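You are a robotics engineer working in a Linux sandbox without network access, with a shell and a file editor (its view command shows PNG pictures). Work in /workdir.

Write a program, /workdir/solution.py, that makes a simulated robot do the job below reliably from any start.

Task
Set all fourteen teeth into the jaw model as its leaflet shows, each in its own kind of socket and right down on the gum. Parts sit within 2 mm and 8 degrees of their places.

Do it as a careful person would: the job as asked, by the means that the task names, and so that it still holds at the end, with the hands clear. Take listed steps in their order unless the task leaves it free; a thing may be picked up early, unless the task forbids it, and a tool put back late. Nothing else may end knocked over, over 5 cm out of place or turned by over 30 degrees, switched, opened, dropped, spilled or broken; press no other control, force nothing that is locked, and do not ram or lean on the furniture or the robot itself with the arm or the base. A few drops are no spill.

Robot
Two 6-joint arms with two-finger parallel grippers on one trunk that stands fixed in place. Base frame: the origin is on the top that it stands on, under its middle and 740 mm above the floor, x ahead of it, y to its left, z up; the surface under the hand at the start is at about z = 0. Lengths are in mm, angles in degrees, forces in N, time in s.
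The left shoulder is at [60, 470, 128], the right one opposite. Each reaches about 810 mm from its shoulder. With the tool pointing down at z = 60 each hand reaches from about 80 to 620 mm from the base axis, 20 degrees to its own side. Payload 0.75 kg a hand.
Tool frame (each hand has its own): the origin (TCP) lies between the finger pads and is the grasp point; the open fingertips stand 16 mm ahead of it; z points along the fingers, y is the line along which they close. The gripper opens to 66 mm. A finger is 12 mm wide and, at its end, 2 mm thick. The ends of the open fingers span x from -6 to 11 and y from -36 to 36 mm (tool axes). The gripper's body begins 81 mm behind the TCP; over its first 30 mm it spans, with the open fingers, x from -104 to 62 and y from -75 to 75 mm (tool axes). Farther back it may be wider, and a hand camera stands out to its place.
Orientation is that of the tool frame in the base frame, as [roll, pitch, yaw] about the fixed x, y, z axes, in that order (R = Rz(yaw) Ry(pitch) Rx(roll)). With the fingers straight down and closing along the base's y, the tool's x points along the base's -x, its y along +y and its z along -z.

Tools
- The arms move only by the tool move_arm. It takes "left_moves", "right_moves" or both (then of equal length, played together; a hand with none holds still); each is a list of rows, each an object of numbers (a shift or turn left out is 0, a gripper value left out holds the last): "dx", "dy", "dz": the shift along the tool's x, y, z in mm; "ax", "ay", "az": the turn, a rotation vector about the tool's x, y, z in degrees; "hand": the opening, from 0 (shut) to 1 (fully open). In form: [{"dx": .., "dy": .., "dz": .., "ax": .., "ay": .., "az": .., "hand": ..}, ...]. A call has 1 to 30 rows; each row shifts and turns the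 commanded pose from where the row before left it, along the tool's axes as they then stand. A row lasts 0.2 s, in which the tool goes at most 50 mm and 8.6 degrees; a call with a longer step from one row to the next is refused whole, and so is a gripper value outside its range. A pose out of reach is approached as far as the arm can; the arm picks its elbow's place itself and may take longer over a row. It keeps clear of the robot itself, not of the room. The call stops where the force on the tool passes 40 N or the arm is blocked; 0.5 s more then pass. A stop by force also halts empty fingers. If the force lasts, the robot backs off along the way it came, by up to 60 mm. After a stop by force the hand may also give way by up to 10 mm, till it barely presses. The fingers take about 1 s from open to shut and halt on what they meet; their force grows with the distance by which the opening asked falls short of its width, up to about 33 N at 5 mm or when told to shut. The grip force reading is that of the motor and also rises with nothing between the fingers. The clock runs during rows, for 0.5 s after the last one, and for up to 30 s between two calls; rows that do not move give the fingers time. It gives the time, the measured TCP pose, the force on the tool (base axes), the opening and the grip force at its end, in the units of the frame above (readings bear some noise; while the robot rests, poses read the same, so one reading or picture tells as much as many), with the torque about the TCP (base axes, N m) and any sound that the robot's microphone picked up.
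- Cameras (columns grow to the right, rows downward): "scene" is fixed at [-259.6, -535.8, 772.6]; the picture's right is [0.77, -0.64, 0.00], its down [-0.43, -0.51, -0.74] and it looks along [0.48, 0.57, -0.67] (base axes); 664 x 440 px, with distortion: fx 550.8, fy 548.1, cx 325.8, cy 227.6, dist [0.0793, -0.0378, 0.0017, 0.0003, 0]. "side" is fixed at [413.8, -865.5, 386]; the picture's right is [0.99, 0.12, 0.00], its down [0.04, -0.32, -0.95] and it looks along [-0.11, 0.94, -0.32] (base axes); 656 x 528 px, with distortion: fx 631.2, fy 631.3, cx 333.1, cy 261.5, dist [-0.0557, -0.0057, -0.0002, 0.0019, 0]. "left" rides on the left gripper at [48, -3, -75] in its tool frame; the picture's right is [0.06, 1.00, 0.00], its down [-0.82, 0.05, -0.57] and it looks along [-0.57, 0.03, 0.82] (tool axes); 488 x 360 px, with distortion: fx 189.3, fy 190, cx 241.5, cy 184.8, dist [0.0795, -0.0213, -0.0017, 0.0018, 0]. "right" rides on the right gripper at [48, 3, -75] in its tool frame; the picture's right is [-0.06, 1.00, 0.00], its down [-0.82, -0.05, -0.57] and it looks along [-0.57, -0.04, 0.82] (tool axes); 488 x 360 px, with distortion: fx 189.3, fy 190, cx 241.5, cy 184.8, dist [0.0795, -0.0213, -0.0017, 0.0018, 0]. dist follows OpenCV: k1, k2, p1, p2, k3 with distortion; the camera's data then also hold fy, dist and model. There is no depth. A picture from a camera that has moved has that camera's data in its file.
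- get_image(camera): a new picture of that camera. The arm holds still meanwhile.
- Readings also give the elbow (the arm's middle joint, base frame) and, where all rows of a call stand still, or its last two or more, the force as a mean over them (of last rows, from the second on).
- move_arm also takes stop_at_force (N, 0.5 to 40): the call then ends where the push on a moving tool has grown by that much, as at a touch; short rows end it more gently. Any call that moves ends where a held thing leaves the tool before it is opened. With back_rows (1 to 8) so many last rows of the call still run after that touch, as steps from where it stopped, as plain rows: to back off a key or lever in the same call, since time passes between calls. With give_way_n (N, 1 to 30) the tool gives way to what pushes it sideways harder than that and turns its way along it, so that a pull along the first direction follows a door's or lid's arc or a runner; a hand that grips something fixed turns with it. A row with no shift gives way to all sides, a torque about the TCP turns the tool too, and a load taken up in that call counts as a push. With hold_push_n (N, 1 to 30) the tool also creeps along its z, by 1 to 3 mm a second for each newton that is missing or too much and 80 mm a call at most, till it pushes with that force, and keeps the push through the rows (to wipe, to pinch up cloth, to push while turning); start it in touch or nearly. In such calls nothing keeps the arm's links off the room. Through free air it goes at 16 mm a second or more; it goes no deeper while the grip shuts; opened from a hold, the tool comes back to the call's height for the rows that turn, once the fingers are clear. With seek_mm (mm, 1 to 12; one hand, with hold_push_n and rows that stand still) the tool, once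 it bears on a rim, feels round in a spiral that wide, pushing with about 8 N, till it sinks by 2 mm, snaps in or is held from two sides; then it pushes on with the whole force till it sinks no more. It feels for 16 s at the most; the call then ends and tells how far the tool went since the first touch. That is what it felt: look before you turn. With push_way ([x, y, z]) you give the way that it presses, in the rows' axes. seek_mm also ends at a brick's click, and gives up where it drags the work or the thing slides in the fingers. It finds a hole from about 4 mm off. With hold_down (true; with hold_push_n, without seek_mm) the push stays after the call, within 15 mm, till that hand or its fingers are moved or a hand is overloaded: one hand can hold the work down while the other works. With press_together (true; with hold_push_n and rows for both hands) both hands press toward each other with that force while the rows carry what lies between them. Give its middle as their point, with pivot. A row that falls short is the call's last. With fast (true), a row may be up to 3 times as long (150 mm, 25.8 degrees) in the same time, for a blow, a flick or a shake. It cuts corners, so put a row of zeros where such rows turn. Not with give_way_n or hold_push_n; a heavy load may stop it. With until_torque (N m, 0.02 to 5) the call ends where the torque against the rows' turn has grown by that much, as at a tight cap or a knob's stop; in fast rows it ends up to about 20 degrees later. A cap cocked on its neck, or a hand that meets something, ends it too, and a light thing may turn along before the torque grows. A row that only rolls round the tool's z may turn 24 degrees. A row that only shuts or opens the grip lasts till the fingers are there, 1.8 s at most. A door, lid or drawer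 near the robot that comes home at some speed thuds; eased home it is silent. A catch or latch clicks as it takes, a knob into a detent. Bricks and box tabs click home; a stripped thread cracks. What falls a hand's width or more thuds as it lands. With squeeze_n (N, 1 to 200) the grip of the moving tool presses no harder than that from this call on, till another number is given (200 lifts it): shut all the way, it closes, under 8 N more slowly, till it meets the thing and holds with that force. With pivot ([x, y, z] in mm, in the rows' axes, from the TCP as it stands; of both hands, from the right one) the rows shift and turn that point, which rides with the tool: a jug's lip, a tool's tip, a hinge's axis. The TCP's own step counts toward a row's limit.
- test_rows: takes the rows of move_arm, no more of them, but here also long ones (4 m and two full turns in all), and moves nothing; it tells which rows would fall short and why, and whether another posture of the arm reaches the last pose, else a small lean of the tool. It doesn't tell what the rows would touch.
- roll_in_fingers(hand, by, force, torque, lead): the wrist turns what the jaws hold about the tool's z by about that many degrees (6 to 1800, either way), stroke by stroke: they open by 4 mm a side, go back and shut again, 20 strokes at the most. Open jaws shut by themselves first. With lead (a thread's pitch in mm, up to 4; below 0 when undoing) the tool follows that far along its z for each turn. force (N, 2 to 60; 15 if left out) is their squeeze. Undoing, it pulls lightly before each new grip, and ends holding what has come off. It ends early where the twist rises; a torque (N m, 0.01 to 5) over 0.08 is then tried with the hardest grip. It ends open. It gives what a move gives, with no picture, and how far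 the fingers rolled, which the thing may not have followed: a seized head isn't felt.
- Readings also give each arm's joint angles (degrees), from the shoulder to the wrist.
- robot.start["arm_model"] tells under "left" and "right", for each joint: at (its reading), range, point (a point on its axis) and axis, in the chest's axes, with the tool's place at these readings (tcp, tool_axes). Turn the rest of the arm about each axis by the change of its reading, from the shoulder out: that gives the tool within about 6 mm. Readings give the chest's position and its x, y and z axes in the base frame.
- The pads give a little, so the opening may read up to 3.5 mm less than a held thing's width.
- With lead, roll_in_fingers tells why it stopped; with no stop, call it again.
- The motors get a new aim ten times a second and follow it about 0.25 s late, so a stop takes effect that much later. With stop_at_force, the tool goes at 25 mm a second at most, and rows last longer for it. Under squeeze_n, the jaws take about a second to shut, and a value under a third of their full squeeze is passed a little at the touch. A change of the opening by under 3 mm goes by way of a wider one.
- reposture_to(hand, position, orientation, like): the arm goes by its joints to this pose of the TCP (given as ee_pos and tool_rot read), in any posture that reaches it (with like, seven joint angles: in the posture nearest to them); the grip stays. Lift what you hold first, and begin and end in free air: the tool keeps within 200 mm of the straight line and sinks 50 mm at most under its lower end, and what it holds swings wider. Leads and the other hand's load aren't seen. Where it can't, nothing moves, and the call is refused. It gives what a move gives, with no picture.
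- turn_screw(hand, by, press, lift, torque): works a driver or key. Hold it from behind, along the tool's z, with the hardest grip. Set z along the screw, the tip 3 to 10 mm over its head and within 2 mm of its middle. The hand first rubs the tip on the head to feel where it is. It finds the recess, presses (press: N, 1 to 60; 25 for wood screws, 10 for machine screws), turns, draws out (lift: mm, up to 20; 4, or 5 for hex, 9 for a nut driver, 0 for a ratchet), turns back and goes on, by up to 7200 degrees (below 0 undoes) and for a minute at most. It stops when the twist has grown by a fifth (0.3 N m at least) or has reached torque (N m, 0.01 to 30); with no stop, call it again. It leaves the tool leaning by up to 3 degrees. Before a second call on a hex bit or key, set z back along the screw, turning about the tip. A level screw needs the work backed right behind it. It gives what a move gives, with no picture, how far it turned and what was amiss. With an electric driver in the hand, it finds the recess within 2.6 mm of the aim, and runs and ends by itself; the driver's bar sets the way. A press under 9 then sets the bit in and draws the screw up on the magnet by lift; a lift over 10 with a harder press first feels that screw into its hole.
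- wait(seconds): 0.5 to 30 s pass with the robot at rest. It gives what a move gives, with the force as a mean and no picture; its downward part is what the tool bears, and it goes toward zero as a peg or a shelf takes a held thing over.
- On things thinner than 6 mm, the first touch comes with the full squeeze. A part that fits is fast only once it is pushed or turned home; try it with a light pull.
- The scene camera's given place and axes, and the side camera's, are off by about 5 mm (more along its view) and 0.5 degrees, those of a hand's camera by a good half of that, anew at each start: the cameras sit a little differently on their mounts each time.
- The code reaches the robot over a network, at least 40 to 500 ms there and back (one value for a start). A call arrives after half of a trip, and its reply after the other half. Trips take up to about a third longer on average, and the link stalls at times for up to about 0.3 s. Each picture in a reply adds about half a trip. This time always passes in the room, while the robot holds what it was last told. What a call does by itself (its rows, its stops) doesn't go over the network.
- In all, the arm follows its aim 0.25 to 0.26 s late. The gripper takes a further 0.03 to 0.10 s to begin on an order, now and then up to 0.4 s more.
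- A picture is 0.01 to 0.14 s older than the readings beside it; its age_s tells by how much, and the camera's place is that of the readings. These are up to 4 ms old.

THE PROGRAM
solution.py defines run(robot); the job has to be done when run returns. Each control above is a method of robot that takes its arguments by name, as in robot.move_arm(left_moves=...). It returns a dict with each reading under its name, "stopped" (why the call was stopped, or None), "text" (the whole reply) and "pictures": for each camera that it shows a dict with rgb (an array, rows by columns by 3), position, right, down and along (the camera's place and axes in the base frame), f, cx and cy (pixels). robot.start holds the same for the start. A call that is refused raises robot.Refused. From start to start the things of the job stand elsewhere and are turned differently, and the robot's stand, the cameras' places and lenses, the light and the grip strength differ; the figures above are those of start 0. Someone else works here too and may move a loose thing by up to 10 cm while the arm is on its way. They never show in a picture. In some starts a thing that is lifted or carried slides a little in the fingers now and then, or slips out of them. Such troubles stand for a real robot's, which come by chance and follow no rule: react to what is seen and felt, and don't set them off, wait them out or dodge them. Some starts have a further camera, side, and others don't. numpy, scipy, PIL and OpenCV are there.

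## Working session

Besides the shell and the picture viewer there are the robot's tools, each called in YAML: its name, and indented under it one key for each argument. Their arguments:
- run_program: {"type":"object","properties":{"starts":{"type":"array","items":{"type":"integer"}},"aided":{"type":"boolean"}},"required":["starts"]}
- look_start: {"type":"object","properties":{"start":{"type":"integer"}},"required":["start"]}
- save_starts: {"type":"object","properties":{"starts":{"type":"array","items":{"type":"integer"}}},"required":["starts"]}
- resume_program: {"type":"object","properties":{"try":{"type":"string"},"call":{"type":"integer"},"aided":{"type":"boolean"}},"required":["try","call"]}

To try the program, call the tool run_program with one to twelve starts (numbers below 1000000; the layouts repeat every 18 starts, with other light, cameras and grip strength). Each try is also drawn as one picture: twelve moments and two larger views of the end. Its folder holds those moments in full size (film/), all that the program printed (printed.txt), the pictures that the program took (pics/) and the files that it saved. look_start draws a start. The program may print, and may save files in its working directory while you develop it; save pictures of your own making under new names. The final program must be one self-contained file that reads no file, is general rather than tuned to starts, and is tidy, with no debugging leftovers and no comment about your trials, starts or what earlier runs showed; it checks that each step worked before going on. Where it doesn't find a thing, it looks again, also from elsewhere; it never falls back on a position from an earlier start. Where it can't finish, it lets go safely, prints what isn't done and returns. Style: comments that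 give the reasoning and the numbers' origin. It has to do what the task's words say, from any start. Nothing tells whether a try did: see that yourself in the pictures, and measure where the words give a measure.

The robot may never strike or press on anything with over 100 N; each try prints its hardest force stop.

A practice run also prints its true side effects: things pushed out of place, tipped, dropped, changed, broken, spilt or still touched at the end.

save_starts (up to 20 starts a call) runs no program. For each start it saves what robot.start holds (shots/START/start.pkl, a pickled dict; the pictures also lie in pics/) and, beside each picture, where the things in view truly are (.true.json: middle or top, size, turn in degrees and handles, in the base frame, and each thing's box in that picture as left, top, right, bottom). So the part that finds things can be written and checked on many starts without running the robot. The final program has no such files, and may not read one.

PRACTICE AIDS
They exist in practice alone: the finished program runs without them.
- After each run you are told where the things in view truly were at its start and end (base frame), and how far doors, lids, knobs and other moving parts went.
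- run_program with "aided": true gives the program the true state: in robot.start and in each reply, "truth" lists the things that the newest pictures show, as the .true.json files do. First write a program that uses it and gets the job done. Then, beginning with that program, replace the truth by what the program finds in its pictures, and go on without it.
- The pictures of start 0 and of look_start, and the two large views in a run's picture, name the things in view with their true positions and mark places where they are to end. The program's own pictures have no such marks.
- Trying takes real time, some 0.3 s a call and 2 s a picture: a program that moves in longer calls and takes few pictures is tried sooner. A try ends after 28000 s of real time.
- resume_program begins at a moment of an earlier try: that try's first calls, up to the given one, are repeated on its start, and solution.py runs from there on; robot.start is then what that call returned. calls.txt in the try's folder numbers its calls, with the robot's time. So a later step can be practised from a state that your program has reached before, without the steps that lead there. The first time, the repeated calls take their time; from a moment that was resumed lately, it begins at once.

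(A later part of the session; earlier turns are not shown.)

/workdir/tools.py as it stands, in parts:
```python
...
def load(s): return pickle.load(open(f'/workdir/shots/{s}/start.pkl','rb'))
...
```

```bash
cd /workdir; cat src/e_arm.py src/f_calib.py src/g_room.py
```

```text
# -------------------------------------------------------------------- arms

def read_pose(reply, side):
    tool = pose(reply[side + "_ee_pos"])
    tool[:3, :3] = Rotation.from_euler("xyz", reply[side + "_tool_rot"], degrees=True).as_matrix()
    return tool


class Arm:
    """One arm, steered in joint angles.

    Three sets of angles are kept apart: aim (what the motors were told), read
    (what they report) and joints (read plus the calibrated zero errors)."""

    # Friction makes a joint rest short of its aim; on turning back, the aim has
    # to cross this much dead band before the joint follows (measured in free air).
    SLACK = np.array([0.2, 1.1, 0.8, 0.3, 0.45, 0.4])
    ROW_MM, ROW_DEGREES = 40, 8      # a little under the limits of one row

    def __init__(self, robot, side):
        self.robot, self.side = robot, side
        self.take_readings(robot.start)
        self.aim = self.read.copy()
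        self.heading = np.zeros(6)      # the way each joint was last driven
        self.bias = np.zeros(6)         # the middle of its dead band: aim minus read
        self.zero = np.zeros(6)
        self.mount = (inverse(read_pose(robot.start, side))
                      @ stated_camera(robot.start["pictures"][side]))

    def take_readings(self, reply):
        self.reply = reply
        self.read = solve_joints(self.side, read_pose(reply, self.side))
        self.opening = reply[self.side + "_width"]
        self.force = np.array(reply[self.side + "_force"])

    @property
    def joints(self):
        return self.read + self.zero

    @property
    def tool(self):
        return forward(self.side, self.joints)

    def rows_between(self, start, end, row_mm):
        count = 1
        while True:
            poses = [forward(self.side, q) for q in np.linspace(start, end, count + 1)]
            steps = np.array([offset(a, b) for a, b in zip(poses, poses[1:])])
            excess = max(np.linalg.norm(steps[:, :3], axis=1).max() / row_mm,
                         np.linalg.norm(steps[:, 3:], axis=1).max() / self.ROW_DEGREES)
            if excess <= 1:
                return [dict(zip(("dx", "dy", "dz", "ax", "ay", "az"), map(float, s))) for s in steps]
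            count = int(np.ceil(count * excess))

    def play(self, rows, **options):
        for first in range(0, len(rows), 30):
            try:
                reply = self.robot.move_arm(**{self.side + "_moves": rows[first:first + 30]}, **options)
            except self.robot.Refused as refusal:
                self.aim = self.read.copy()
                raise Trouble(f"a move was refused: {refusal}") from refusal
            self.take_readings(reply)
            if reply["stopped"] or any("out of reach" in key for key in reply):
                self.aim, self.heading = self.read.copy(), np.zeros(6)
                raise Trouble(f"the {self.side} arm stopped: {reply['stopped'] or 'out of reach'}")

    def send(self, aims, row_mm=ROW_MM, **options):
        rows = [row for a, b in zip([self.aim] + aims, aims) for row in self.rows_between(a, b, row_mm)]
        self.aim = aims[-1]
        self.play(rows, **options)

    def aims_for(self, waypoints):
        """Aims that lead each joint through the waypoints by its friction."""
        aims, here = [], self.joints
        for there in waypoints:
            heading = np.where(np.abs(there - here) > 0.02, np.sign(there - here), self.heading)
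            lead = self.bias + heading * self.SLACK / 2 - self.zero
            if np.any(heading != self.heading):
                aims.append(here + lead)
            aims.append(there + lead)
            here, self.heading = there, heading
        return aims

    def follow(self, waypoints, row_mm=ROW_MM, learn=0.5):
        """Go through these joint angles; in free air, learn from where it ends."""
        moved = np.abs(waypoints[-1] - self.joints) + np.ptp(waypoints, axis=0) > 0.25
        self.send(self.aims_for(waypoints), row_mm)
        self.bias += learn * moved * np.clip(waypoints[-1] - self.joints, -1, 1)

    def slopes(self, joints, point):
        """How far a point of the tool moves for a degree of each joint."""
        here = carry(forward(self.side, joints), point)
        return np.array([carry(forward(self.side, joints + 0.01 * e), point) - here
                         for e in np.eye(6)]).T / 0.01

    def stroke(self, tool, point, rise):
        """Waypoints on which a point of the tool comes straight down to its place.

        Small steps end at random within a joint's stick and slip, but a joint
        that slides in steadily stops within about 0.15 degrees. So every joint
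        gets a run-up, and elbow and wrist cancel what that adds sideways."""
        goal = solve_joints(self.side, tool)
        run = goal - solve_joints(self.side, shifted(tool, (0, 0, rise)))
        run[0], run[1], run[5] = 0.3, max(run[1], 0.05 * rise), 0.8
        slopes = self.slopes(goal, point)
        run[2:5] += np.linalg.lstsq(slopes[:, 2:5], [0, 0, -rise] - slopes @ run, rcond=0.05)[0]
        return [goal - part * run for part in (1, 0.75, 0.5, 0.3, 0.12, 0)]

    def push(self, waypoints, point, by):
        """Follow the waypoints and then bear down with a point of the tool.

        If all joints took part, the blocked ones would stick and the others
        drag it aside. So the shoulder pushes, and the wrist keeps it in line."""
        aims = self.aims_for(waypoints)
        step, pushing = np.zeros(6), [1, 3, 4]
        step[pushing] = np.linalg.solve(self.slopes(waypoints[-1], point)[:, pushing], [0, 0, -by])
        self.send(aims + [aims[-1] + step * part for part in (1 / 3, 2 / 3, 1)])

    def straight_up(self, heights):
        return [solve_joints(self.side, shifted(self.tool, (0, 0, height))) for height in heights]

    def grip(self, opening, **options):
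        self.play([{"hand": float(np.clip(opening / 66, 0, 1))}], **options)

    def look(self):
        data = self.robot.get_image(camera=self.side)["pictures"][self.side]
        picture = Picture(data, self.tool @ self.mount)
        Fingers(self.opening).hide_in(picture, self.tool)
        return picture


def calibrate(arms, sightings, jaw, mounts):
    """Find the joints' zero errors, the cameras' mounts and the jaw's place.

    A sighting holds an arm, its read angles and its camera's pose in the jaw's
    frame. mounts are the cameras' poses as measured against the fingers."""
    zero_spread = np.array([1.2, 0.5, 0.5, 3, 3, 3])      # degrees, as the arms come
    mount_spread = np.array([0.4, 0.4, 0.3, 0.2, 0.2, 0.1])
    sighting_spread = np.array([0.7, 0.7, 0.7, 0.2, 0.2, 0.2])

    def unpack(values):
        parts = dict(zip(arms, values[3:].reshape(len(arms), 2, 6)))
        return (jaw @ on_table(*values[:3]),
                {arm: part[0] * zero_spread for arm, part in parts.items()},
                {arm: mounts[arm] @ pose(*(part[1] * mount_spread).reshape(2, 3))
                 for arm, part in parts.items()})

    def errors(values):
        place, zero, mount = unpack(values)
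        misses = np.array([offset(forward(arm.side, read + zero[arm]) @ mount[arm], place @ camera)
                           for arm, read, camera in sightings]) / sighting_spread
        # A sighting that fits none of the others is damped instead of believed.
        misses /= (1 + np.mean(misses ** 2, 1, keepdims=True) / 6) ** 0.4
        return np.r_[values[:3] / 20, values[3:], misses.ravel()]

    jaw, zero, mount = unpack(least_squares(errors, np.zeros(3 + 12 * len(arms)), max_nfev=15).x)
    for arm in arms:
        arm.zero, arm.mount = zero[arm], mount[arm]
    return jaw


# ----------------------------------------------------------- keeping clear

# The hand as convex parts in the tool frame, for y >= 0. A finger's y counts
# from its gripping face. The rail and the housing with the camera follow.
FINGER_PARTS = [np.vstack([grid([-3, 8.5], [0, 2], [16]), grid([-11, 13.6], [0, 13.2], [-10])]),
                np.vstack([grid([-11, 13.6], [0, 13.2], [-10]), grid([-27, 29], [0, 38], [-45, -72])])]
BODY_PARTS = [grid([-27, 31], [-76, 76], [-70, -111]),
              np.vstack([grid([-104, 64], [-28, 28], [-92, -140]), grid([-25, 64], [-28, 28], [-68])])]
FINGER_PLANES, BODY_PLANES = ([np.unique(ConvexHull(part).equations.round(6), axis=0) for part in parts]
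                              for parts in (FINGER_PARTS, BODY_PARTS))
LINK_RADIUS = 45        # of the wrist and the forearm
# Travel keeps this high: a canine in the jaw reaches 68, and an arm sags by up to 12.
TRAVEL_HEIGHT = 80


def hand_corners(opening):
    fingers = np.vstack(FINGER_PARTS) + [0, opening / 2, 0]
    return np.vstack([fingers, fingers * [1, -1, 1], *BODY_PARTS])


def at_travel_height(tool, corners):
    """The pose straight above, where the lowest corner is a little over travel height."""
    return shifted(tool, (0, 0, max(0, TRAVEL_HEIGHT + 4 - carry(tool, corners)[:, 2].min())))


def distance_to_line(points, start, end):
    part = np.clip((points - start) @ (end - start) / np.sum((end - start) ** 2), 0, 1)
    return np.linalg.norm(points - start - part[:, None] * (end - start), axis=1)


class Room:
    """What is known to stand on the table."""

    RACK = np.array([100, 50, 22])      # half length, half width, height
    LEVELS = (0, JAW.PLATE, RACK[2], JAW.TOP)
    LEAFLET = 210                       # half width; it leans back from its foot
    # The post at the origin: radius and height, ring by ring.
    POST = [(48, 20), (48, 45), (42, 70), (42, 110)] + [(25, z) for z in range(130, 600, 20)]

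    def __init__(self, jaw):
        self.jaw = jaw
        # Until the leaflet is found, it is taken to be as near as it could stand.
        self.leaflet = on_table(max(jaw[0, 3] + 120, 400), 0)
        self.racks = []
        self.loose = []         # teeth that still have to be set
        self.filled = set()     # numbers of the sockets that hold one

    def seat(self, number):
        """The pose of a tooth that is right down in this socket."""
        return self.jaw @ JAW.sockets[number][1] @ pose((0, 0, -JAW.DEPTH))

    def hide_seated(self, picture):
        for number in self.filled:
            picture.hide(carry(self.seat(number), JAW.sockets[number][0].solid[:-8]), 2)

    def hide_leaflet(self, picture):
        """It stands like a tent, and its drawings have the teeth's colours."""
        for side in (-1, 1):
            picture.hide(carry(self.leaflet, np.vstack([grid([0, 200], [0, side * self.LEAFLET], [0]),
                                                        grid([90, 120], [0, side * self.LEAFLET], [275])])), 1)

    def on_table(self, place):
        return -40 < place[0] < self.leaflet[0, 3] + 220 and abs(place[1]) < 520

    def levels_near(self, place):
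        """The heights of the surfaces that a tooth there could rest on."""
        local = carry(inverse(self.jaw), place)
        levels = [] if inside_outline(0.85 * JAW.CORNERS, local) else [0]
        if inside_outline(1.1 * JAW.CORNERS, local):
            levels.append(JAW.PLATE)
        if np.linalg.norm((JAW.ridge - local)[:, :2], axis=1).min() < 22:
            levels.append(JAW.TOP)
        for rack in self.racks:
            beyond = (np.abs(carry(inverse(rack), place)) - self.RACK)[:2].max()
            if beyond < 8:
                levels = [level for level in levels if beyond > -12] + [self.RACK[2]]
        return levels

    def leaflet_points(self, foot):
        across, up = grid(np.linspace(-self.LEAFLET, self.LEAFLET, 29), np.arange(0, 301, 15)).T
        return carry(foot, np.c_[up * np.cos(np.radians(72)), across, up])

    def obstacles(self, skip=None):
        """Points on all things but one tooth, each with the distance to keep from it."""
        around = np.radians(np.arange(0, 360, 20))
        things = [(self.leaflet_points(self.leaflet), 12),
                  # Another job's leaflet stands in line with it, right of the teeth.
                  (self.leaflet_points(on_table(self.leaflet[0, 3] - 20, -540)), 12),
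                  (np.array([[r * np.cos(a), r * np.sin(a), z] for r, z in self.POST for a in around]), 12),
                  (carry(self.jaw, JAW.solid), 1)]
        # A fingertip that grazes a rack's top does no harm.
        top = grid(np.linspace(-1, 1, 29), np.linspace(-1, 1, 15), [1]) * self.RACK
        things += [(carry(rack, top), -1) for rack in self.racks]
        things += [(carry(tooth.pose, tooth.kind.solid), 3) for tooth in self.loose if tooth is not skip]
        things += [(carry(self.seat(n), JAW.sockets[n][0].solid), 0.5) for n in self.filled if n != skip]
        return Obstacles(np.vstack([points for points, _ in things]),
                         np.concatenate([np.full(len(points), margin) for points, margin in things]),
                         self.leaflet[0, 3] + 195)

    def note(self, seen):
        """Enter a sighting, unless the tooth is already known from a better one."""
        same = [tooth for tooth in self.loose if tooth.may_be(seen)]
        if all(seen.trust > tooth.trust for tooth in same):
            seen.failures = max((tooth.failures for tooth in same), default=0)
            self.loose = [tooth for tooth in self.loose if tooth not in same] + [seen]

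    def empty_sockets(self, kind):
        return [n for n, socket in enumerate(JAW.sockets) if socket[0] is kind and n not in self.filled]

    def keep_likeliest(self):
        """There are no more loose teeth than empty sockets; the rest only look alike."""
        ranked = sorted(self.loose, key=lambda tooth: -tooth.trust)
        self.loose = [tooth for kind in KINDS
                      for tooth in [t for t in ranked if t.kind is kind][:len(self.empty_sockets(kind))]]


class Obstacles:
    # A wall runs along the table's left end, just past the arm's foot. Right of
    # the teeth lie another job's parts, up to 60 mm high.
    WALL_FOR_HAND, WALL_FOR_ELBOW = 545, 505
    PARTS_FROM, PARTS_HEIGHT = -270, 70
    BODY = np.vstack(BODY_PARTS)

    def __init__(self, points, margins, far_wall):
        self.points, self.margins, self.far_wall = points, margins, far_wall

    def gap(self, side, joints, opening):
        """The room that arm and hand have to spare; below zero they are too near."""
        tool = forward(side, joints)
        palm, wrist = carry(tool, [[0, 0, -130], [0, 0, -WRIST_TO_TCP]])
        elbow = elbow_at(side, joints)
        x, y, z = carry(tool, self.BODY).T
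        gaps = [self.far_wall - x, self.WALL_FOR_HAND - y, [self.WALL_FOR_ELBOW - elbow[1]], z - 10,
                np.maximum(y - self.PARTS_FROM, z - self.PARTS_HEIGHT)]
        high = self.points[:, 2] > palm[2] - 80
        gaps += [distance_to_line(self.points[high], wrist, end) - LINK_RADIUS - self.margins[high]
                 for end in (palm, elbow)]
        local = carry(inverse(tool), self.points)
        local[:, 1] = np.abs(local[:, 1])
        near = np.all(np.abs(local - [-20, 0, -60]) < 110, 1)
        for parts, sideways in ((BODY_PLANES, 0), (FINGER_PLANES, opening / 2)):
            points = local[near] - [0, sideways, 0]
            gaps += [(points @ planes[:, :3].T + planes[:, 3]).max(1) - self.margins[near] for planes in parts]
        return np.concatenate(gaps).min(initial=30)

    def hides(self, eye, point):
        """Whether something stands in the line of sight."""
        return distance_to_line(self.points, eye, point + 22 * unit(eye - point)).min() < 9

    def route(self, side, start, goal, opening, corners):
        """Waypoints from start to goal on which the corners stay at travel height.

        If the straight way in joint angles is not free, it goes higher, and at
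        last it draws the hand in toward the shoulder and swings round there."""
        def lowest(joints):
            return carry(forward(side, joints), corners)[:, 2].min()

        def raised(joints, by):
            tool = forward(side, joints)
            inward = unit((SHOULDER[side] - tool[:3, 3]) * [1, 1, 0])
            return solve_joints(side, shifted(tool, by * (0.4 * inward + [0, 0, 1])))

        def drawn_in(joints):
            return np.array([joints[0], -10, 105, 0, 85, joints[5]])

        # A start that is already too near or too low may be left.
        floor = min(TRAVEL_HEIGHT, lowest(start)) - 3
        least = min(0, self.gap(side, start, opening)) - 3
        ways = [[]] + [[raised(start, by), raised(goal, by)] for by in (20, 50, 100)]
        ways += [[raised(start, by), drawn_in(start), drawn_in(goal), raised(goal, by)] for by in (20, 60)]
        for way in ways:
            stops = [start] + way + [goal]
            steps = [q for a, b in zip(stops, stops[1:])
                     for q in np.linspace(a, b, 2 + int(np.linalg.norm((b - a) * [1, 1, 1, 0.5, 0.5, 0.3]) / 2.5))]
            if (all(within(TRAVEL_RANGE, q) for q in way) and all(lowest(q) > floor for q in steps)
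                    and all(self.gap(side, q, opening) > least for q in steps)):
                return stops[1:]
        return None
```

```bash
cd /workdir; cat src/h_plan.py src/j_job.py; cat expbase.py solution.py rec.py data.py tools.py
```

```text
# ---------------------------------------------------------------- planning

FINGERTIPS = np.array([Fingers.MIDDLE, 0, Fingers.TIP])
PLAY = 9        # the least by which the fingers open beyond a tooth's width


def grasps(kind):
    """Tool poses in the tooth's frame, with the fingertips 5 mm past its belly."""
    return [tool_pose(kind.belly, yaw, tilt) @ pose(np.array([0, 0, 5]) - FINGERTIPS)
            for yaw in (0, 180, 90, 270) for tilt in range(-180, 180, 15)]


def lean_of(tool):
    return np.degrees(np.arccos(np.clip(-tool[2, 2], -1, 1)))


class Planner:
    """Finds the way of one tooth into a socket.

    An arm reaches little more than its own half of the jaw, the fingers only
    fit in from cheek and tongue, and a lying tooth has to be stood up. So the
    tooth may have to be put down and gripped anew; stops counts how often.
    A plan is a tuple that begins with its cost, which is infinite for none."""

    NO_PLAN = (np.inf,)

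    def __init__(self, room, tooth, slack=0):
        self.room, self.kind, self.slack = room, tooth.kind, slack
        self.obstacles = room.obstacles(skip=tooth)
        self.grasps = grasps(self.kind)
        self.known = {}

    def effort(self, side, tool, held, steepest):
        """The cost of coming straight down to a pose: least when upright and with room."""
        lean = lean_of(tool)
        if lean > steepest or abs(tool[2, 1]) > 0.3:
            return np.inf
        joints = solve_joints(side, tool)
        if not within(WORK_RANGE, joints):
            return np.inf
        opening = self.kind.width(held) + PLAY
        top = at_travel_height(tool, np.vstack([hand_corners(opening), carry(held, self.kind.solid)]))
        above = [solve_joints(side, t) for t in (shifted(tool, (0, 0, 12)), shifted(tool, (0, 0, 28)), top)]
        if not within(TRAVEL_RANGE, above):
            return np.inf
        gap = np.inf
        for step in [joints] + above:
            gap = min(gap, self.obstacles.gap(side, step, opening))
            if gap < -self.slack:
                return np.inf
        return lean / 10 + max(0, 52 - joints[2]) / 8 + max(0, 35 - joints[4]) / 8 + max(0, 4 - gap) / 2

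    def spots(self):
        """Free places in the middle of the table, the roomiest first."""
        places = grid(np.arange(110, 460, 15), np.arange(-225, 226, 15), [0])
        low = self.obstacles.points[self.obstacles.points[:, 2] < 120, :2]
        free = cKDTree(low).query(places[:, :2])[0]
        spots = []
        for index in np.argsort(np.abs(places[:, 1]) / 8 - np.minimum(free, 60)):
            if free[index] > 28 and all(np.linalg.norm(places[index] - spot) > 50 for spot in spots):
                spots.append(places[index])
        return spots[:14]

    def remembered(self, key, find, *arguments):
            self.known[key] = find(*arguments)

    def into_socket(self, side, held):
        """(cost, the socket's number, its pose in the jaw turned to suit the grip)."""
        plans = [self.NO_PLAN]
        if abs(held[1, 1]) > 0.95:
            for number, flip in itertools.product(self.room.empty_sockets(self.kind), (0, 180)):
                socket = JAW.sockets[number][1] @ on_table(0, 0, flip)
                tool = self.room.jaw @ socket @ pose((0, 0, -15)) @ inverse(held)
                plans.append((self.effort(side, tool, held, 33), number, socket))
        return min(plans, key=lambda plan: plan[0])

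    def onto_table(self, side, held, stops):
        """(cost, None, the tooth's pose), from where it goes on with so many stops.

        With stops below zero, any free place will do."""
        attitudes = [(0, 0)] + [(90, side) for side in (0, 90, 180, 270) if stops]
        best, usable = self.NO_PLAN, 0
        for index, spot in enumerate(self.spots):
            before = best[0]
            for tilt, turn in attitudes:
                resting = self.kind.resting(0, tilt, turn)
                if lean_of(resting @ inverse(held)) > 52:
                    continue
                for yaw in range(0, 360, 30):
                    place = on_table(*spot[:2], yaw) @ resting
                    cost = self.effort(side, place @ inverse(held), held, 52) + index / 5 + tilt / 90
                    if cost < best[0] and stops >= 0:
                        cost += self.remembered((index, tilt, turn, yaw, stops), self.pick, place, stops)[0]
                    best = min(best, (cost, None, place), key=lambda plan: plan[0])
            usable += before < np.inf
            if usable == 2:
                break
        return best

    def deliver(self, side, held, stops):
        return self.onto_table(side, held, stops - 1) if stops else self.into_socket(side, held)

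    def pick(self, place, stops, penalty=None):
        """(cost, arm, grasp) for a tooth at this pose."""
        options = []
        for side, (index, grasp) in itertools.product(SHOULDER, enumerate(self.grasps)):
            if stops or (abs(grasp[1, 1]) > 0.95 and lean_of(grasp) < 33):
                cost = self.effort(side, place @ grasp, inverse(grasp), 58)
                options.append((cost + (penalty(side, place @ grasp) if penalty else 0), side, index))
        best = self.NO_PLAN
        for cost, side, index in sorted(options):
            if cost >= best[0] or (stops and best[0] < np.inf and cost + 4 >= best[0]):
                break
            held = inverse(self.grasps[index])
            cost += self.remembered((side, index, stops), self.deliver, side, held, stops)[0]
            best = min(best, (cost, side, self.grasps[index]), key=lambda plan: plan[0])
        return best


# ------------------------------------------------------------------ the job

class Job:
    # Out of the other arm's way, and high over whatever stands at the table's ends.
    PARK = {"left": (230, 480, 200), "right": (230, -480, 200)}

    def __init__(self, robot):
        self.robot = robot
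        self.arms = {side: Arm(robot, side) for side in SHOULDER}
        self.active = None      # the arm that is out over the table
        self.load = None        # the tooth in its fingers; its pose is then in the tool frame
        self.room = Room(on_table(300, 0))
        self.dice = np.random.default_rng(0)

    # ---- getting about

    def corners(self, arm):
        corners = hand_corners(arm.opening)
        if self.load and arm is self.active:
            corners = np.vstack([corners, carry(self.load.pose, self.load.kind.solid)])
        return corners

    def travel(self, arm, tool, obstacles=None):
        """Go to a pose at travel height; False if there is no way."""
        obstacles = obstacles or self.room.obstacles()
        way = obstacles.route(arm.side, arm.joints, solve_joints(arm.side, tool), arm.opening, self.corners(arm))
        if way:
            arm.follow(way)
        return bool(way)

    def park(self, arm):
        if not self.travel(arm, tool_pose(self.PARK[arm.side])):
            raise Trouble(f"the {arm.side} arm finds no way back")

    def use(self, side):
        if self.active and self.active.side != side:
            self.park(self.active)
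        self.active = self.arms[side]
        return self.active

    def look_at(self, arm, point, spot, vary=0, skip=None):
        """A picture taken with the point at this spot of the tool frame.

        The nearest upright posture is preferred; vary brings in others."""
        obstacles, corners = self.room.obstacles(), self.corners(arm)
        in_the_way = self.room.obstacles(skip)
        views = []
        for turn in grid(np.arange(0, 360, 20), [-30, -15, 0, 15, 30], [-20, 0, 20]):
            tool = tool_pose(point, *turn) @ pose(-np.array(spot))
            tool[2, 3] += max(0, TRAVEL_HEIGHT + 3 - carry(tool, corners)[:, 2].min())
            joints = solve_joints(arm.side, tool)
            if within(WORK_RANGE, joints):
                cost = np.abs(joints - arm.joints).max() / 3 + np.linalg.norm(turn[1:])
                views.append((cost + vary * self.dice.uniform(0, 100), tool, joints))
        for _, tool, joints in sorted(views, key=lambda view: view[0]):
            if (obstacles.gap(arm.side, joints, arm.opening) > 8
                    and not in_the_way.hides((tool @ arm.mount)[:3, 3], point)
                    and self.travel(arm, tool, obstacles)):
                return arm.look()
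        return None

    # ---- getting ready

    def measure_mount(self, arm):
        """The camera's true pose on the hand, from where it sees the fingers."""
        picture = arm.look()
        picture.unmask()
        fit = Fit(picture, Fingers(arm.opening), arm.tool, (4, 4, 4, 0.35, 0.35, 0.35),
                  (20, 20, 12, 8, 4, 2, 2), pivot=picture.camera)
        if fit.share > 0.7:
            arm.mount = inverse(fit.pose) @ picture.camera
        return fit.share > 0.7

    def scene(self):
        data = self.robot.get_image(camera="scene")["pictures"]["scene"]
        return Picture(data, stated_camera(data))

    def prepare(self):
        for arm in self.arms.values():
            self.park(arm)
            print('mount', self.measure_mount(arm))
        score, jaw = search_jaw(self.scene(), (300, 0), 260, np.arange(0, 360, 6))
        self.room = Room(jaw)
        mounts, sightings = {arm: arm.mount for arm in self.arms.values()}, []
        for side in self.arms:
            arm = self.use(side)
            for _ in range(12):
                spot = self.dice.uniform((-40, -35, 75), (15, 35, 140))
                picture = self.look_at(arm, self.room.jaw[:3, 3] + [0, 0, 45], spot, vary=3)
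                fit = picture and find_jaw(picture, self.room.jaw, 50, 12)
                print(side, fit and (round(fit.share, 2), round(fit.count), offset(self.room.jaw, fit.pose)))
                if fit:
                    sightings.append((arm, arm.read, inverse(fit.pose) @ picture.camera))
                    self.room.jaw = calibrate(list(mounts), sightings, self.room.jaw, mounts)
                if sum(sighting[0] is arm for sighting in sightings) == 6:
                    break

    def survey(self, vary=0):
        pictures = []
        for side in sorted(self.arms, key=lambda side: self.arms[side] is not self.active):
            arm = self.use(side)
            outward = np.sign(SHOULDER[side][1])
            for x, y in ((300, 110), (110, 110), (160, 270), (330, 310), (480, 290), (440, 90)):
                pictures.append(self.look_at(arm, np.array([x, outward * y, 45]), (-10, 0, 130), vary))
        return [picture for picture in pictures if picture]
import glob as _g
exec(''.join(open(n).read() for n in sorted(_g.glob('/workdir/src/*.py'))))
import pickle
np.set_printoptions(precision=2,suppress=True,linewidth=200)
import sys; sys.path.insert(0,'/workdir')
from expbase import *
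from rec import Rec
import time
def run(robot):
    robot=Rec(robot); job=Job(robot); t=time.process_time()
    job.prepare(); print('prepared',robot.k,time.process_time()-t,job.active.reply['time_s'],job.room.jaw[:2,3],yaw_of(job.room.jaw),[a.zero for a in job.arms.values()])
    job.room.leaflet=on_table(478,0); job.room.LEAFLET=315
    ps=job.survey(); print('surveyed',len(ps),robot.k,time.process_time()-t,job.active.reply['time_s'])
    close=[]
    T=[t for t in robot.start['truth'] if t['name'].endswith('tooth')]
    T.sort(key=lambda t:-t['tilt']-(t['centre'][0]>440)-.5*(t['name'][0]=='i')); T=T[:6]; T.sort(key=lambda t:-t['centre'][1])
    for t in T:
        a=job.use('left' if t['centre'][1]>0 else 'right')
        close.append((t,job.look_at(a,np.array(t['centre'])+[0,0,3],(-55,0,70))))
    job.park(job.active)
    pk=lambda p: p and dict(rgb=p.rgb.astype(np.uint8),camera=p.camera,focal=p.focal,centre=p.centre,distortion=p.distortion,clear=p.clear)
    pickle.dump(dict(jaw=job.room.jaw,survey=[pk(p) for p in ps],close=[(t,pk(p)) for t,p in close],truth=robot.start['truth']),open('data.pkl','wb'))
import pickle, numpy as np, cv2
def _pack(r):
    if not isinstance(r,dict) or not r.get('pictures'): return r
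    return {**r,'pictures':{c:{**p,'rgb':cv2.imencode('.png',p['rgb'],[cv2.IMWRITE_PNG_COMPRESSION,1])[1]} for c,p in r['pictures'].items()}}
def unpack(r):
    if not isinstance(r,dict) or not r.get('pictures'): return r
    return {**r,'pictures':{c:{**p,'rgb':cv2.imdecode(p['rgb'],cv2.IMREAD_COLOR) if p['rgb'].ndim<3 else p['rgb']} for c,p in r['pictures'].items()}}
def read(path):
    out=[]
    with open(path,'rb') as f:
        while True:
            try: out.append(pickle.load(f))
            except Exception: return out
class End(BaseException): pass
class Rec:
    """records every call; can replay the first n of an earlier record"""
    def __init__(s,robot,replay=None,n=10**9,out='rec.pkl'):
        s.r=robot; s.old=read(replay) if replay else None; s.n=n; s.k=0; s.f=open(out,'wb') if out else None
        s.start=unpack(s.old[0][2]) if replay else robot.start; s.put('start',{},s.start)
        s.Refused=robot.Refused if robot else type('Refused',(Exception,),{})
    def put(s,name,kw,r):
        s.last=r
        if isinstance(r,dict) and 'truth' in r: s.truth=r['truth']
        if s.f: pickle.dump((name,kw,_pack(r)),s.f); s.f.flush()
    def __getattr__(s,name):
        if name.startswith('_') or name=='truth': raise AttributeError(name)
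        def call(**kw):
            s.k+=1; k=s.k
            if s.old and k<=s.n:
                if k>=len(s.old): raise End('end of record')
                if s.old[k][0]!=name: raise End(f'replay diverged at {k}: {s.old[k][0]} vs {name}')
                r=unpack(s.old[k][2])
            else:
                try: r=getattr(s.r,name)(**kw)
                except s.Refused as e: r=('refused',str(e))
            s.put(name,kw,r)
            if isinstance(r,tuple): raise s.Refused(r[1])
            return r
        return call
import sys; sys.path.insert(0,'/workdir')
from expbase import *
import glob,tools
def pic(d):
    if d is None: return None
    p=Picture.__new__(Picture); p.__dict__.update(d); p.rgb=p.rgb.astype(np.float32); p.clear=p.clear.copy(); return p
def sets(pat='01[23]'):
    for f in sorted(glob.glob(f'/workdir/runs/{pat}*/data.pkl')):
        D=pickle.load(open(f,'rb')); D['survey']=[pic(d) for d in D['survey']]; D['close']=[(t,pic(d)) for t,d in D['close']]; D['name']=f.split('/')[-2]; yield D
import pickle, json, numpy as np, cv2, glob, os
def load(s): return pickle.load(open(f'/workdir/shots/{s}/start.pkl','rb'))
def truth(s):
    seen={}
    for f in glob.glob(f'/workdir/shots/{s}/pics/*.true.json'):
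        for t in json.load(open(f))['things']:
            seen[(t['name'],tuple(t['centre']))]=t
    return list(seen.values())
def save(n,rgb): cv2.imwrite(f'/workdir/v/{n}.png',np.ascontiguousarray(rgb[...,::-1]) if rgb.ndim==3 else rgb)
def grid(ims,nc):
    h=max(i.shape[0] for i in ims); w=max(i.shape[1] for i in ims)
    nr=(len(ims)+nc-1)//nc
    g=np.zeros((nr*h,nc*w,3),np.uint8)
    for k,i in enumerate(ims):
        if i.ndim==2: i=np.dstack([i]*3)
        g[(k//nc)*h:(k//nc)*h+i.shape[0],(k%nc)*w:(k%nc)*w+i.shape[1]]=i
    return g
from kin import *
def camT(p):
    T=np.eye(4); T[:3,:3]=Rot.from_matrix(np.array([p['right'],p['down'],p['along']]).T).as_matrix(); T[:3,3]=p['position']; return T
def proj(p,T,X):
    c=(X-T[:3,3])@T[:3,:3]; z=np.maximum(c[...,2],1e-3); x=c[...,0]/z; y=c[...,1]/z; k1,k2,p1,p2,_=p['dist']
    r2=np.minimum(x*x+y*y,3.2); k=1+k1*r2+k2*r2*r2
    return np.stack([p['f']*(x*k+2*p1*x*y+p2*(r2+2*x*x))+p['cx'],p['fy']*(y*k+p1*(r2+2*y*y)+2*p2*x*y)+p['cy']],-1)
def rays(p,T,uv):
    K=np.array([[p['f'],0,p['cx']],[0,p['fy'],p['cy']],[0,0,1]])
    n=cv2.undistortPointsIter(np.array(uv,float).reshape(-1,1,2),K,np.array(p['dist'],float),None,None,(3,50,1e-9)).reshape(-1,2)
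    return np.c_[n,np.ones(len(n))]@T[:3,:3].T
def onplane(p,T,uv,z):
    d=rays(p,T,uv); return T[:3,3]+d*((z-T[2,3])/d[:,2])[:,None]
def zrot(yaw,p=(0,0,0)):
    T=np.eye(4); T[:3,:3]=rv([0,0,np.radians(yaw)]); T[:3,3]=p; return T
def rect(p,T,z,x0,x1,y0,y1,s):
    X,Y=np.meshgrid(np.arange(x0,x1,1/s),np.arange(y1,y0,-1/s))
    uv=proj(p,T,np.dstack([X,Y,np.full_like(X,z)])).astype(np.float32)
    return cv2.remap(p['rgb'],uv[...,0],uv[...,1],cv2.INTER_CUBIC)
```

View /workdir/start0/pics/000_scene.png

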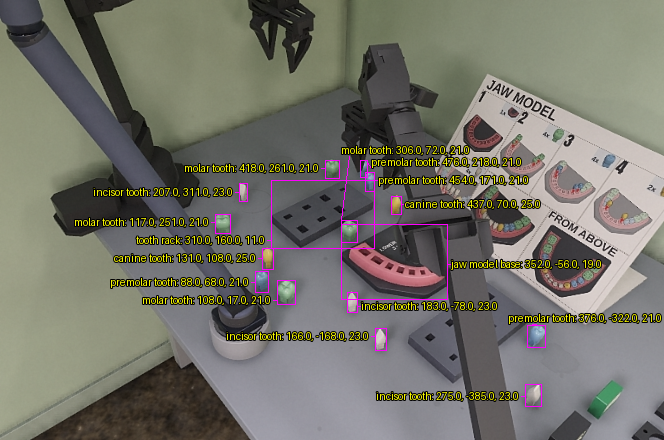

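```bash
cd /workdir; ls runs/011_start4 runs/012_start0; cat runs/011_start4/solution.py 2>/dev/null | head -150; cat t6.py; python -c "
import pickle
D=pickle.load(open('runs/012_start0/data.pkl','rb'))
for t in D['truth']: print(t)
" | cut -c1-330 | head -30
```

```text
runs/011_start4:
calls.txt
film
film.png
out.pkl
pics
printed.txt
rec.pkl
solution.py

runs/012_start0:
calls.txt
film
film.png
pics
printed.txt
rec.pkl
solution.py
import sys; sys.path.insert(0,'/workdir')
from expbase import *
def run(robot):
    robot=Rec(robot); out=[]
    try: go(robot,out)
    finally: robot.save(); pickle.dump(out,open('out.pkl','wb'))
def go(robot,out):
    arms,jaw,park=setup(robot); print('calls',len(robot.log)); free=list(JAW.sockets); rng=np.random.default_rng(0); done=set()
    for side,a in arms.items():
      for kind in KINDS:
        best=None
        if kind in done or (side=='left' and len(done)>=2): continue
        for t in robot.start['truth']:
            if not t['name'].startswith(kind.name) or t['tilt']: continue
            for f1 in(0,180):
                G=tool_pose((0,0,kind.grip_height-5),f1,0)@pose((-2.5,0,-16)); P=on_table(*t['centre'][:2],t['yaw'])
                if not(ok(a,P@G,10) and ok(a,shifted(P@G,(0,0,80)),10)): continue
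                for i,(k,S) in enumerate(free):
                    for f2 in(0,180):
                        S2=jaw@S@on_table(0,0,f2,-16)
                        if k is kind and ok(a,S2@G,10) and ok(a,shifted(S2@G,(0,0,55)),10):
                            c=-solve_joints(side,S2@G)[2]-solve_joints(side,P@G)[2]*.3
                            if best is None or c<best[0]: best=(c,t,P,G,i,S@on_table(0,0,f2))
        if best is None: continue
        done.add(kind)
        _,t,P,G,i,S=best; free.pop(i); print('=====',side,kind.name,t['centre'],t['yaw'])
        a.grip(2*kind.half_width[1]+14); TIP=np.array([2.5,0,16])
        if not travel(a,shifted(P@G,(0,0,70))): print('no way'); continue
        a.follow(a.stroke(shifted(P@G,(0,0,38)),TIP,25),learn=.7)
        p=a.look(); fs=[Fit(p,kind,shifted(P,(x,y,0)),(6,6,1,.5,.5,3),(8,6,4,3,2,2)) for x in(-6,0,6) for y in(-6,0,6)]; f=max(fs,key=lambda f:f.share)
        print('look',round(f.share,2),offset(P,f.pose),f.doubt); P=f.pose
        if f.share<.7: continue
        a.follow(a.stroke(P@G,TIP,30),learn=.7); print(' down',offset(P@G,a.tool))
        p=a.look(); f=Fit(p,kind,P,(2,2,1,.5,.5,2),(5,3,2,2)); print('around',round(f.share,2),offset(inverse(G),inverse(a.tool)@f.pose),f.doubt); H0=inverse(a.tool)@f.pose
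        a.grip(0); line(a,shifted(a.tool,(0,0,85)),row_mm=25)
        H=H0; W=jaw@S
        def see(n):
            nonlocal H,W
            p=a.look(); p.unmask(); fs=[Fit(p,kind,a.tool@H@pose((0,0,24))@pose(turn=(0,t,0))@pose((0,0,-24)),(.7,1,.7,2,4,3),(3,2,2),pivot=a.tool@H@pose((0,0,24))) for t in(0,-6,6)]; f=max(fs,key=lambda f:f.share); H=inverse(a.tool)@f.pose
            if n: print('inhand',round(f.share,2),offset(H0,H),a.opening,tr(robot,kind.name,W[:3,3]))
            if n<2: return
            Fingers(a.opening).hide_in(p,a.tool); p.hide(carry(f.pose,kind.points))
            for k,s in JAW.sockets:
                if not any(s is s2 for _,s2 in free) and np.linalg.norm(s[:3,3]-S[:3,3])>1: p.hide(carry(jaw@s,k.crown-[0,0,18]))
            f=Fit(p,JAW,W@inverse(S),(2,2,1,.4,.4,.6),(6,4,3,2,2),pivot=W); print('jaw',round(f.share,2),round(f.count),f.change); W=f.pose@S
        see(1)
        if not travel(a,shifted(W@inverse(H),(0,0,45))): print('no way 2'); return
        a.follow(a.stroke(shifted(W,(0,0,8))@inverse(H),H[:3,3],25),learn=.7); see(2)
        a.follow(a.stroke(shifted(W,(0,0,5))@inverse(H),H[:3,3],16),learn=.5)
        for k in range(13):
            off=np.r_[rng.uniform(-2.6,2.6,2),0]*(k<12); yaw=rng.uniform(-3,3)*(k<12); T=W@on_table(off[0],off[1],yaw)@inverse(H)
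            way=a.stroke(T,H[:3,3],16); sl=a.slopes(way[-1],H[:3,3]); aims=a.aims_for(way); d=np.zeros(6); d[[1,3,4]]=np.linalg.solve(sl[:,[1,3,4]],[0,0,-9])
            base=aims[-1]+d; a.send(aims+[aims[-1]+d*f for f in(.33,.66,1)]); o1=offset(W,a.tool@H); F1=a.force; o2=o3=None
            base=base-a.heading*a.SLACK/2*[1,0,0,1,1,1]; N=np.linalg.inv(sl[:2,3:5])
            def ring(rs):
                aims=[]
                for j,r in enumerate(rs):
                    x=base.copy(); x[3:5]+=N@(r*np.array([np.cos(j*np.pi/3),np.sin(j*np.pi/3)])); aims.append(x)
                a.send(aims+[base]); return offset(W,a.tool@H)
            if o1[2]>-3.5:
                o2=ring([2.5]*12)
                if o2[2]>-3.5: o3=ring([4.5]*12)
            print('  try',off[:2],round(yaw,1),'->',o1[[0,1,2,5]],F1[2],None if o2 is None else o2[:3],None if o3 is None else o3[:3]); out.append((kind.name,off,yaw,o1,o2,o3))
            if k==12: break
            a.follow([solve_joints(side,shifted(a.tool,(0,0,z))) for z in(8,16)],8,learn=0)
            if o2 is not None or k%4==3: see(1+(k%4==3))
        if offset(W,a.tool@H)[2]>-3.5: print('NOT IN'); return
        a.grip(2*kind.half_width[1]+8); a.follow([solve_joints(side,shifted(a.tool,(0,0,z))) for z in(15,40)],15); p=a.look(); print('after',tr(robot,kind.name,W[:3,3]))
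        f=Fit(p,kind,W@pose((0,0,-18)),(1,1,3,1,1,2),(4,3,2,2)); print('seat',f.share,offset(W,f.pose),f.doubt)
        a.grip(0); T=W@pose((0,0,kind.height-18))@tool_pose((0,0,0),0 if G[0,0]<0 else 180)@pose((-2.5,0,-16)); way=a.stroke(T,TIP,16); aims=a.aims_for(way); a.send(aims+[aims[-1]+[0,x,x*.5,0,0,0] for x in(.4,.8,1.2)]); print('press',offset(T,a.tool),a.force,a.reply['text'][-150:] if 'sound' in a.reply['text'] else '')
        a.follow([solve_joints(side,shifted(a.tool,(0,0,z))) for z in(10,25)],15); a.grip(35); p=a.look(); print('after push',tr(robot,kind.name,W[:3,3]))
        f=Fit(p,kind,W@pose((0,0,-18)),(1,1,3,1,1,2),(4,3,2,2)); print('seat',f.share,offset(W,f.pose),f.doubt)
      travel(a,park[side])
from data import *
import time
K={k.name:k for k in KINDS}
def mk(D):
    R=Room(D['jaw']); R.leaflet,R.racks=find_leaflet(D['survey']),None
    import copy; ps=copy.deepcopy(D['survey'])
    for p in ps: R.hide_leaflet(p)
    R.racks=find_racks(ps,D['jaw'])
    for p in D['survey']:
        for t in find_teeth(p,R): R.note(t)
    R.keep_likeliest(); return R
for D in sets():
    t0=time.time(); R=mk(D); T=[t for t in D['truth'] if t['name'].endswith('tooth')]
    print(D['name'],round(time.time()-t0,1),[round(min(np.linalg.norm(th.place[:2]-t['centre'][:2]) for th in R.loose if t['name'].startswith(th.kind.name))) for t in T])
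    for kind in KINDS:
        for th in sorted([t for t in R.loose if t.kind is kind],key=lambda t:-abs(t.place[1]-R.jaw[1,3])):
            t0=time.time(); P=Planner(R,th); place=th.pose; txt=''
            for stops in(0,1,2):
                plan=P.pick(place,stops)
                if plan[0]<np.inf: break
            while plan[0]<np.inf:
                c,side,G=plan; d=P.deliver(side,inverse(G),stops); txt+=f" {side[0]}{'xy'[int(abs(G[1,1])>.9)]} c{c:.1f} lean{lean_of(place@G):.0f}"
                if d[1] is not None: R.filled.add(d[1]); txt+=f' ->S{d[1]}'; break
                place=d[2]; stops-=1; txt+=f' ->{place[:2,3].round()} lean{lean_of(place@G):.0f}'; plan=P.pick(place,stops)
            R.loose.remove(th)
            if '[' in txt or not txt or 'lean0' not in txt: print('   ',kind.name,th.place.round(),'' if th.upright else 'LYING',txt or 'NO PLAN',round(time.time()-t0,1))Traceback (most recent call last):
  File "<string>", line 3, in <module>
    D=pickle.load(open('runs/012_start0/data.pkl','rb'))
                  ~~~~^^^^^^^^^^^^^^^^^^^^^^^^^^^^^^^^^
FileNotFoundError: [Errno 2] No such file or directory: 'runs/012_start0/data.pkl'
```

```bash
cd /workdir; grep -v "  try" runs/011_start4/printed.txt | cut -c1-200 | head -70; python -c "
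import pickle
D=pickle.load(open('runs/012_start1/data.pkl','rb'))
for t in D['truth'][:5]: print(t)
print([t['name'] for t in D['truth']])
" | cut -c1-400; cat runs/012_start1/calls.txt | head -8 | cut -c1-200
```

```text
fingers 0.9739581922479794 [ 45.31  -6.21 -67.65]
fingers 0.9776239354184076 [ 48.66   6.35 -76.24]
scene jaw 0.6082424 [304.  -6.] -90.00000000000001
left 0.59 0.44 152 [0.31 0.22 0.26 0.15 0.12 0.13] [ -4.07  17.82  14.07  -2.94  -2.46 -14.41]
left 0.75 0.92 255 [0.09 0.06 0.11 0.16 0.16 0.04] [11.41 -4.03  3.28 -0.42 -2.42 -3.67]
left 0.7 0.93 275 [0.06 0.07 0.14 0.17 0.11 0.05] [2.24 3.43 1.9  0.18 0.37 0.21]
left 0.65 0.45 151 [0.33 0.15 0.36 0.21 0.14 0.14] [-13.01   6.8    7.91  -4.83   0.47 -10.05]
left 0.9 0.93 357 [0.05 0.1  0.12 0.1  0.08 0.06] [ 0.88 -0.97  0.72 -0.34 -0.02 -0.06]
left 0.86 0.92 317 [0.06 0.05 0.12 0.13 0.08 0.05] [-0.14 -0.25 -1.13  0.3   0.05  0.02]
left 0.77 0.94 316 [0.08 0.06 0.08 0.09 0.13 0.04] [-0.7  -0.63 -0.47 -0.03  0.35 -0.16]
left 0.76 0.94 295 [0.04 0.05 0.11 0.12 0.1  0.05] [ 1.07  0.01  0.59 -0.2  -0.05 -0.08]
right 0.66 0.93 365 [0.22 0.16 0.23 0.11 0.09 0.07] [ 7.4  -5.25  3.02 -1.06  0.35  1.28]
right 0.77 0.96 307 [0.11 0.12 0.18 0.12 0.09 0.07] [ 0.36 -1.97  1.2  -0.39  0.16  0.26]
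right 0.76 0.96 331 [0.11 0.08 0.17 0.11 0.1  0.07] [ 1.15 -0.48 -0.21 -0.38 -0.24  0.24]
right 0.72 0.91 295 [0.09 0.07 0.1  0.1  0.15 0.07] [-0.98 -0.37 -1.19  0.17  0.22  0.05]
right 0.59 0.94 281 [0.07 0.15 0.14 0.08 0.14 0.07] [ 0.45 -0.52 -2.21  0.06 -0.33  0.06]
right 0.65 0.44 135 [0.12 0.12 0.22 0.26 0.12 0.12] [ 7.19  6.43  3.7  -6.03  0.67 10.39]
right 0.77 0.95 349 [0.09 0.08 0.15 0.14 0.18 0.06] [-0.54 -0.27 -0.71 -0.29 -0.15 -0.01]
jaw [306.2   -4.88] -91.44020472625253 [array([ 0.08,  0.49, -0.37,  2.  ,  1.72, -2.28]), array([ 1.18,  0.3 , -0.37, -1.37, -1.5 ,  2.4 ])]
calls 40
===== left molar [302.0, 306.0, 21.0] 174.0
look 0.91 [ 4.06 -3.84 -1.43 -0.19 -0.18  0.43] [0.12 0.23 0.26 0.47 0.29 0.64]
 down [ 0.65  1.5  -1.26  0.11 -0.06  0.16]
around 0.9 [ 0.97 -1.04 -0.45  0.4  -0.22  0.79] [0.1  0.13 0.11 0.28 0.26 0.41]
inhand 0.88 [ 0.08  1.09  0.42 -0.71  0.27 -0.91] 27.1 ([446.0, 139.0, 21.0], -156.0, 0)
inhand 0.89 [-0.08  1.01  1.02 -0.74  0.28 -0.92] 27.1 ([328.0, 65.0, 69.0], -169.0, 0)
jaw 0.86 129 [ 0.66 -0.8  -0.81  0.31  0.02  0.03]
inhand 0.85 [-0.81  0.69  1.29 -1.49  1.58 -0.33] 27.1 ([328.0, 62.0, 68.0], -166.0, 1)
inhand 0.88 [-0.67  0.67  1.19 -1.63  1.44 -1.48] 27.1 ([324.0, 59.0, 67.0], -172.0, 1)
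jaw 0.84 131 [-0.27  0.17 -0.24  0.07 -0.09  0.01]
inhand 0.84 [ 2.51  0.27  1.43 -2.06 -5.79 -2.9 ] 27.1 ([324.0, 63.0, 55.0], -168.0, 2)
inhand 0.87 [-2.1   0.33  2.13 -2.29  4.31 -1.82] 27.1 ([325.0, 63.0, 65.0], -170.0, 10)
inhand 0.84 [-2.09  0.46  2.08 -2.    4.44 -1.08] 27.1 ([324.0, 63.0, 55.0], -167.0, 1)
jaw 0.8 111 [-0.32  0.15 -0.6   0.1  -0.1  -0.11]
inhand 0.82 [-2.7   0.58  2.18 -1.81  6.15 -1.35] 27.1 ([324.0, 63.0, 54.0], -170.0, 2)
jaw 0.81 110 [ 0.54 -0.46  0.45 -0.08  0.01  0.29]
after ([323.0, 63.0, 40.0], -169.0, 0)
seat 0.8522226838890932 [  3.11   0.15 -19.7   -0.16  -4.2   -0.15] [0.16 0.32 0.26 0.65 0.39 0.64]
press [-2.06  0.38 -3.65 -0.26  0.04  0.04] [-1.9  2.4 24.3] 
after push ([323.0, 63.0, 40.0], -169.0, 0)
seat 0.9024191203821084 [  0.48   0.59 -18.77  -0.69  -0.32  -0.07] [0.29 0.37 0.27 0.78 0.64 0.68]
===== left premolar [169.0, 249.0, 21.0] -155.0
look 0.92 [ 2.68 -2.68 -0.76  0.17  0.12  1.52] [0.15 0.16 0.41 0.32 0.3  1.23]
 down [-0.18  2.71  0.46 -0.09 -0.05  0.17]
around 0.93 [ 0.18 -2.51  2.01 -0.09 -0.39 -0.97] [0.1  0.11 0.17 0.26 0.23 0.83]
inhand 0.68 [ 0.68  2.91  0.39  4.18 -3.44  0.3 ] 21.4 ([448.0, -24.0, 21.0], 169.0, 0)
inhand 0.8 [-0.01  2.67  0.91  0.26  0.62  0.33] 21.4 ([278.0, 48.0, 67.0], 29.0, 6)
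jaw 0.9 149 [-0.29  0.44 -0.71  0.01  0.29 -0.14]
inhand 0.87 [-0.01  2.6   1.12 -0.34  0.71  0.94] 21.4 ([282.0, 39.0, 69.0], 30.0, 1)
inhand 0.9 [-0.15  2.83  1.54  0.29  0.7  -0.03] 21.4 ([276.0, 41.0, 68.0], 30.0, 1)
jaw 0.89 141 [ 0.54 -0.3  -0.32 -0.15 -0.19  0.16]
inhand 0.89 [-0.12  2.79  1.46  0.14  0.87  0.99] 21.4 ([280.0, 37.0, 68.0], 29.0, 0)
inhand 0.87 [-0.81  3.11  1.52  0.95  2.64  3.18] 21.4 ([278.0, 46.0, 55.0], 27.0, 2)
inhand 0.92 [-0.31  2.78  1.99  0.4   0.77  1.53] 21.4 ([280.0, 38.0, 66.0], 24.0, 2)
jaw 0.86 159 [ 0.24  0.16  0.32  0.19  0.04 -0.17]
inhand 0.89 [-0.35  3.1   2.08  1.05  0.95  0.91] 21.4 ([279.0, 39.0, 64.0], 29.0, 1)
inhand 0.9 [-0.57  3.28  2.22  1.4   1.69  0.57] 21.4 ([278.0, 40.0, 67.0], 28.0, 1)
inhand 0.85 [ 0.08  3.41  2.85  1.92 -0.12  1.09] 21.4 ([278.0, 47.0, 52.0], 29.0, 1)
jaw 0.87 115 [-0.31  0.66 -0.06  0.07 -0.01 -0.18]
after ([278.0, 47.0, 40.0], 30.0, 0)
seat 0.8599473479652299 [  3.32  -0.29 -16.01   0.78  -4.29   0.99] [0.19 0.23 0.39 0.51 0.37 1.18]
press [ 1.5  -1.26 -2.33  0.19  0.26 -0.31] [-2.4  3.3 21.6] 
after push ([278.0, 47.0, 40.0], 30.0, 0)
seat 0.85671114431017 [  2.84  -0.47 -16.83   0.38  -2.69   1.33] [0.24 0.26 0.57 0.55 0.45 1.35]
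===== right incisor [172.0, -168.0, 23.0] 146.0
look 0.94 [-1.32 -2.54  1.34 -0.43  0.19 -0.25] [0.19 0.19 0.62 0.35 0.33 1.3 ]
 down [-0.65 -0.36 -0.42  0.07 -0.15 -0.17]
around 0.86 [ 0.66 -0.4  -0.08  0.09  0.15  0.45] [0.13 0.13 0.36 0.28 0.26 0.9 ]
inhand 0.87 [-0.03  0.39  0.28 -0.44 -0.67 -0.23] 15.2 ([169.0, -168.0, 107.0], 146.0, 1)
inhand 0.89 [ 0.04  0.11  0.31 -1.24 -1.14 -0.37] 15.2 ([245.0, -32.0, 65.0], 118.0, 0)
{'name': 'jaw model base', 'centre': [298.0, 34.0, 19.0], 'size': [208.0, 180.0, 37.0], 'yaw': -91.0, 'tilt': 0, 'foot_top_z': [0.0, 37.0]}
{'name': 'incisor tooth', 'centre': [176.0, -162.0, 23.0], 'size': [16.0, 17.0, 45.0], 'yaw': 24.0, 'tilt': 0, 'foot_top_z': [0.0, 45.0]}
{'name': 'incisor tooth', 'centre': [123.0, -13.0, 23.0], 'size': [16.0, 17.0, 45.0], 'yaw': -75.0, 'tilt': 0, 'foot_top_z': [0.0, 45.0]}
{'name': 'canine tooth', 'centre': [444.0, -38.0, 25.0], 'size': [19.0, 20.0, 49.0], 'yaw': -20.0, 'tilt': 0, 'foot_top_z': [0.0, 49.0]}
{'name': 'premolar tooth', 'centre': [430.0, 21.0, 21.0], 'size': [20.0, 23.0, 42.0], 'yaw': 148.0, 'tilt': 0, 'foot_top_z': [0.0, 42.0]}
['jaw model base', 'incisor tooth', 'incisor tooth', 'canine tooth', 'premolar tooth', 'premolar tooth', 'molar tooth', 'molar tooth', 'incisor tooth', 'incisor tooth', 'canine tooth', 'premolar tooth', 'premolar tooth', 'molar tooth', 'molar tooth', 'tooth rack']
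1 2.4 s move_arm
2 2.8 s get_image
3 7.6 s move_arm
4 8.0 s get_image
5 8.5 s get_image
6 13.3 s move_arm
7 13.7 s get_image
8 16.3 s move_arm
```

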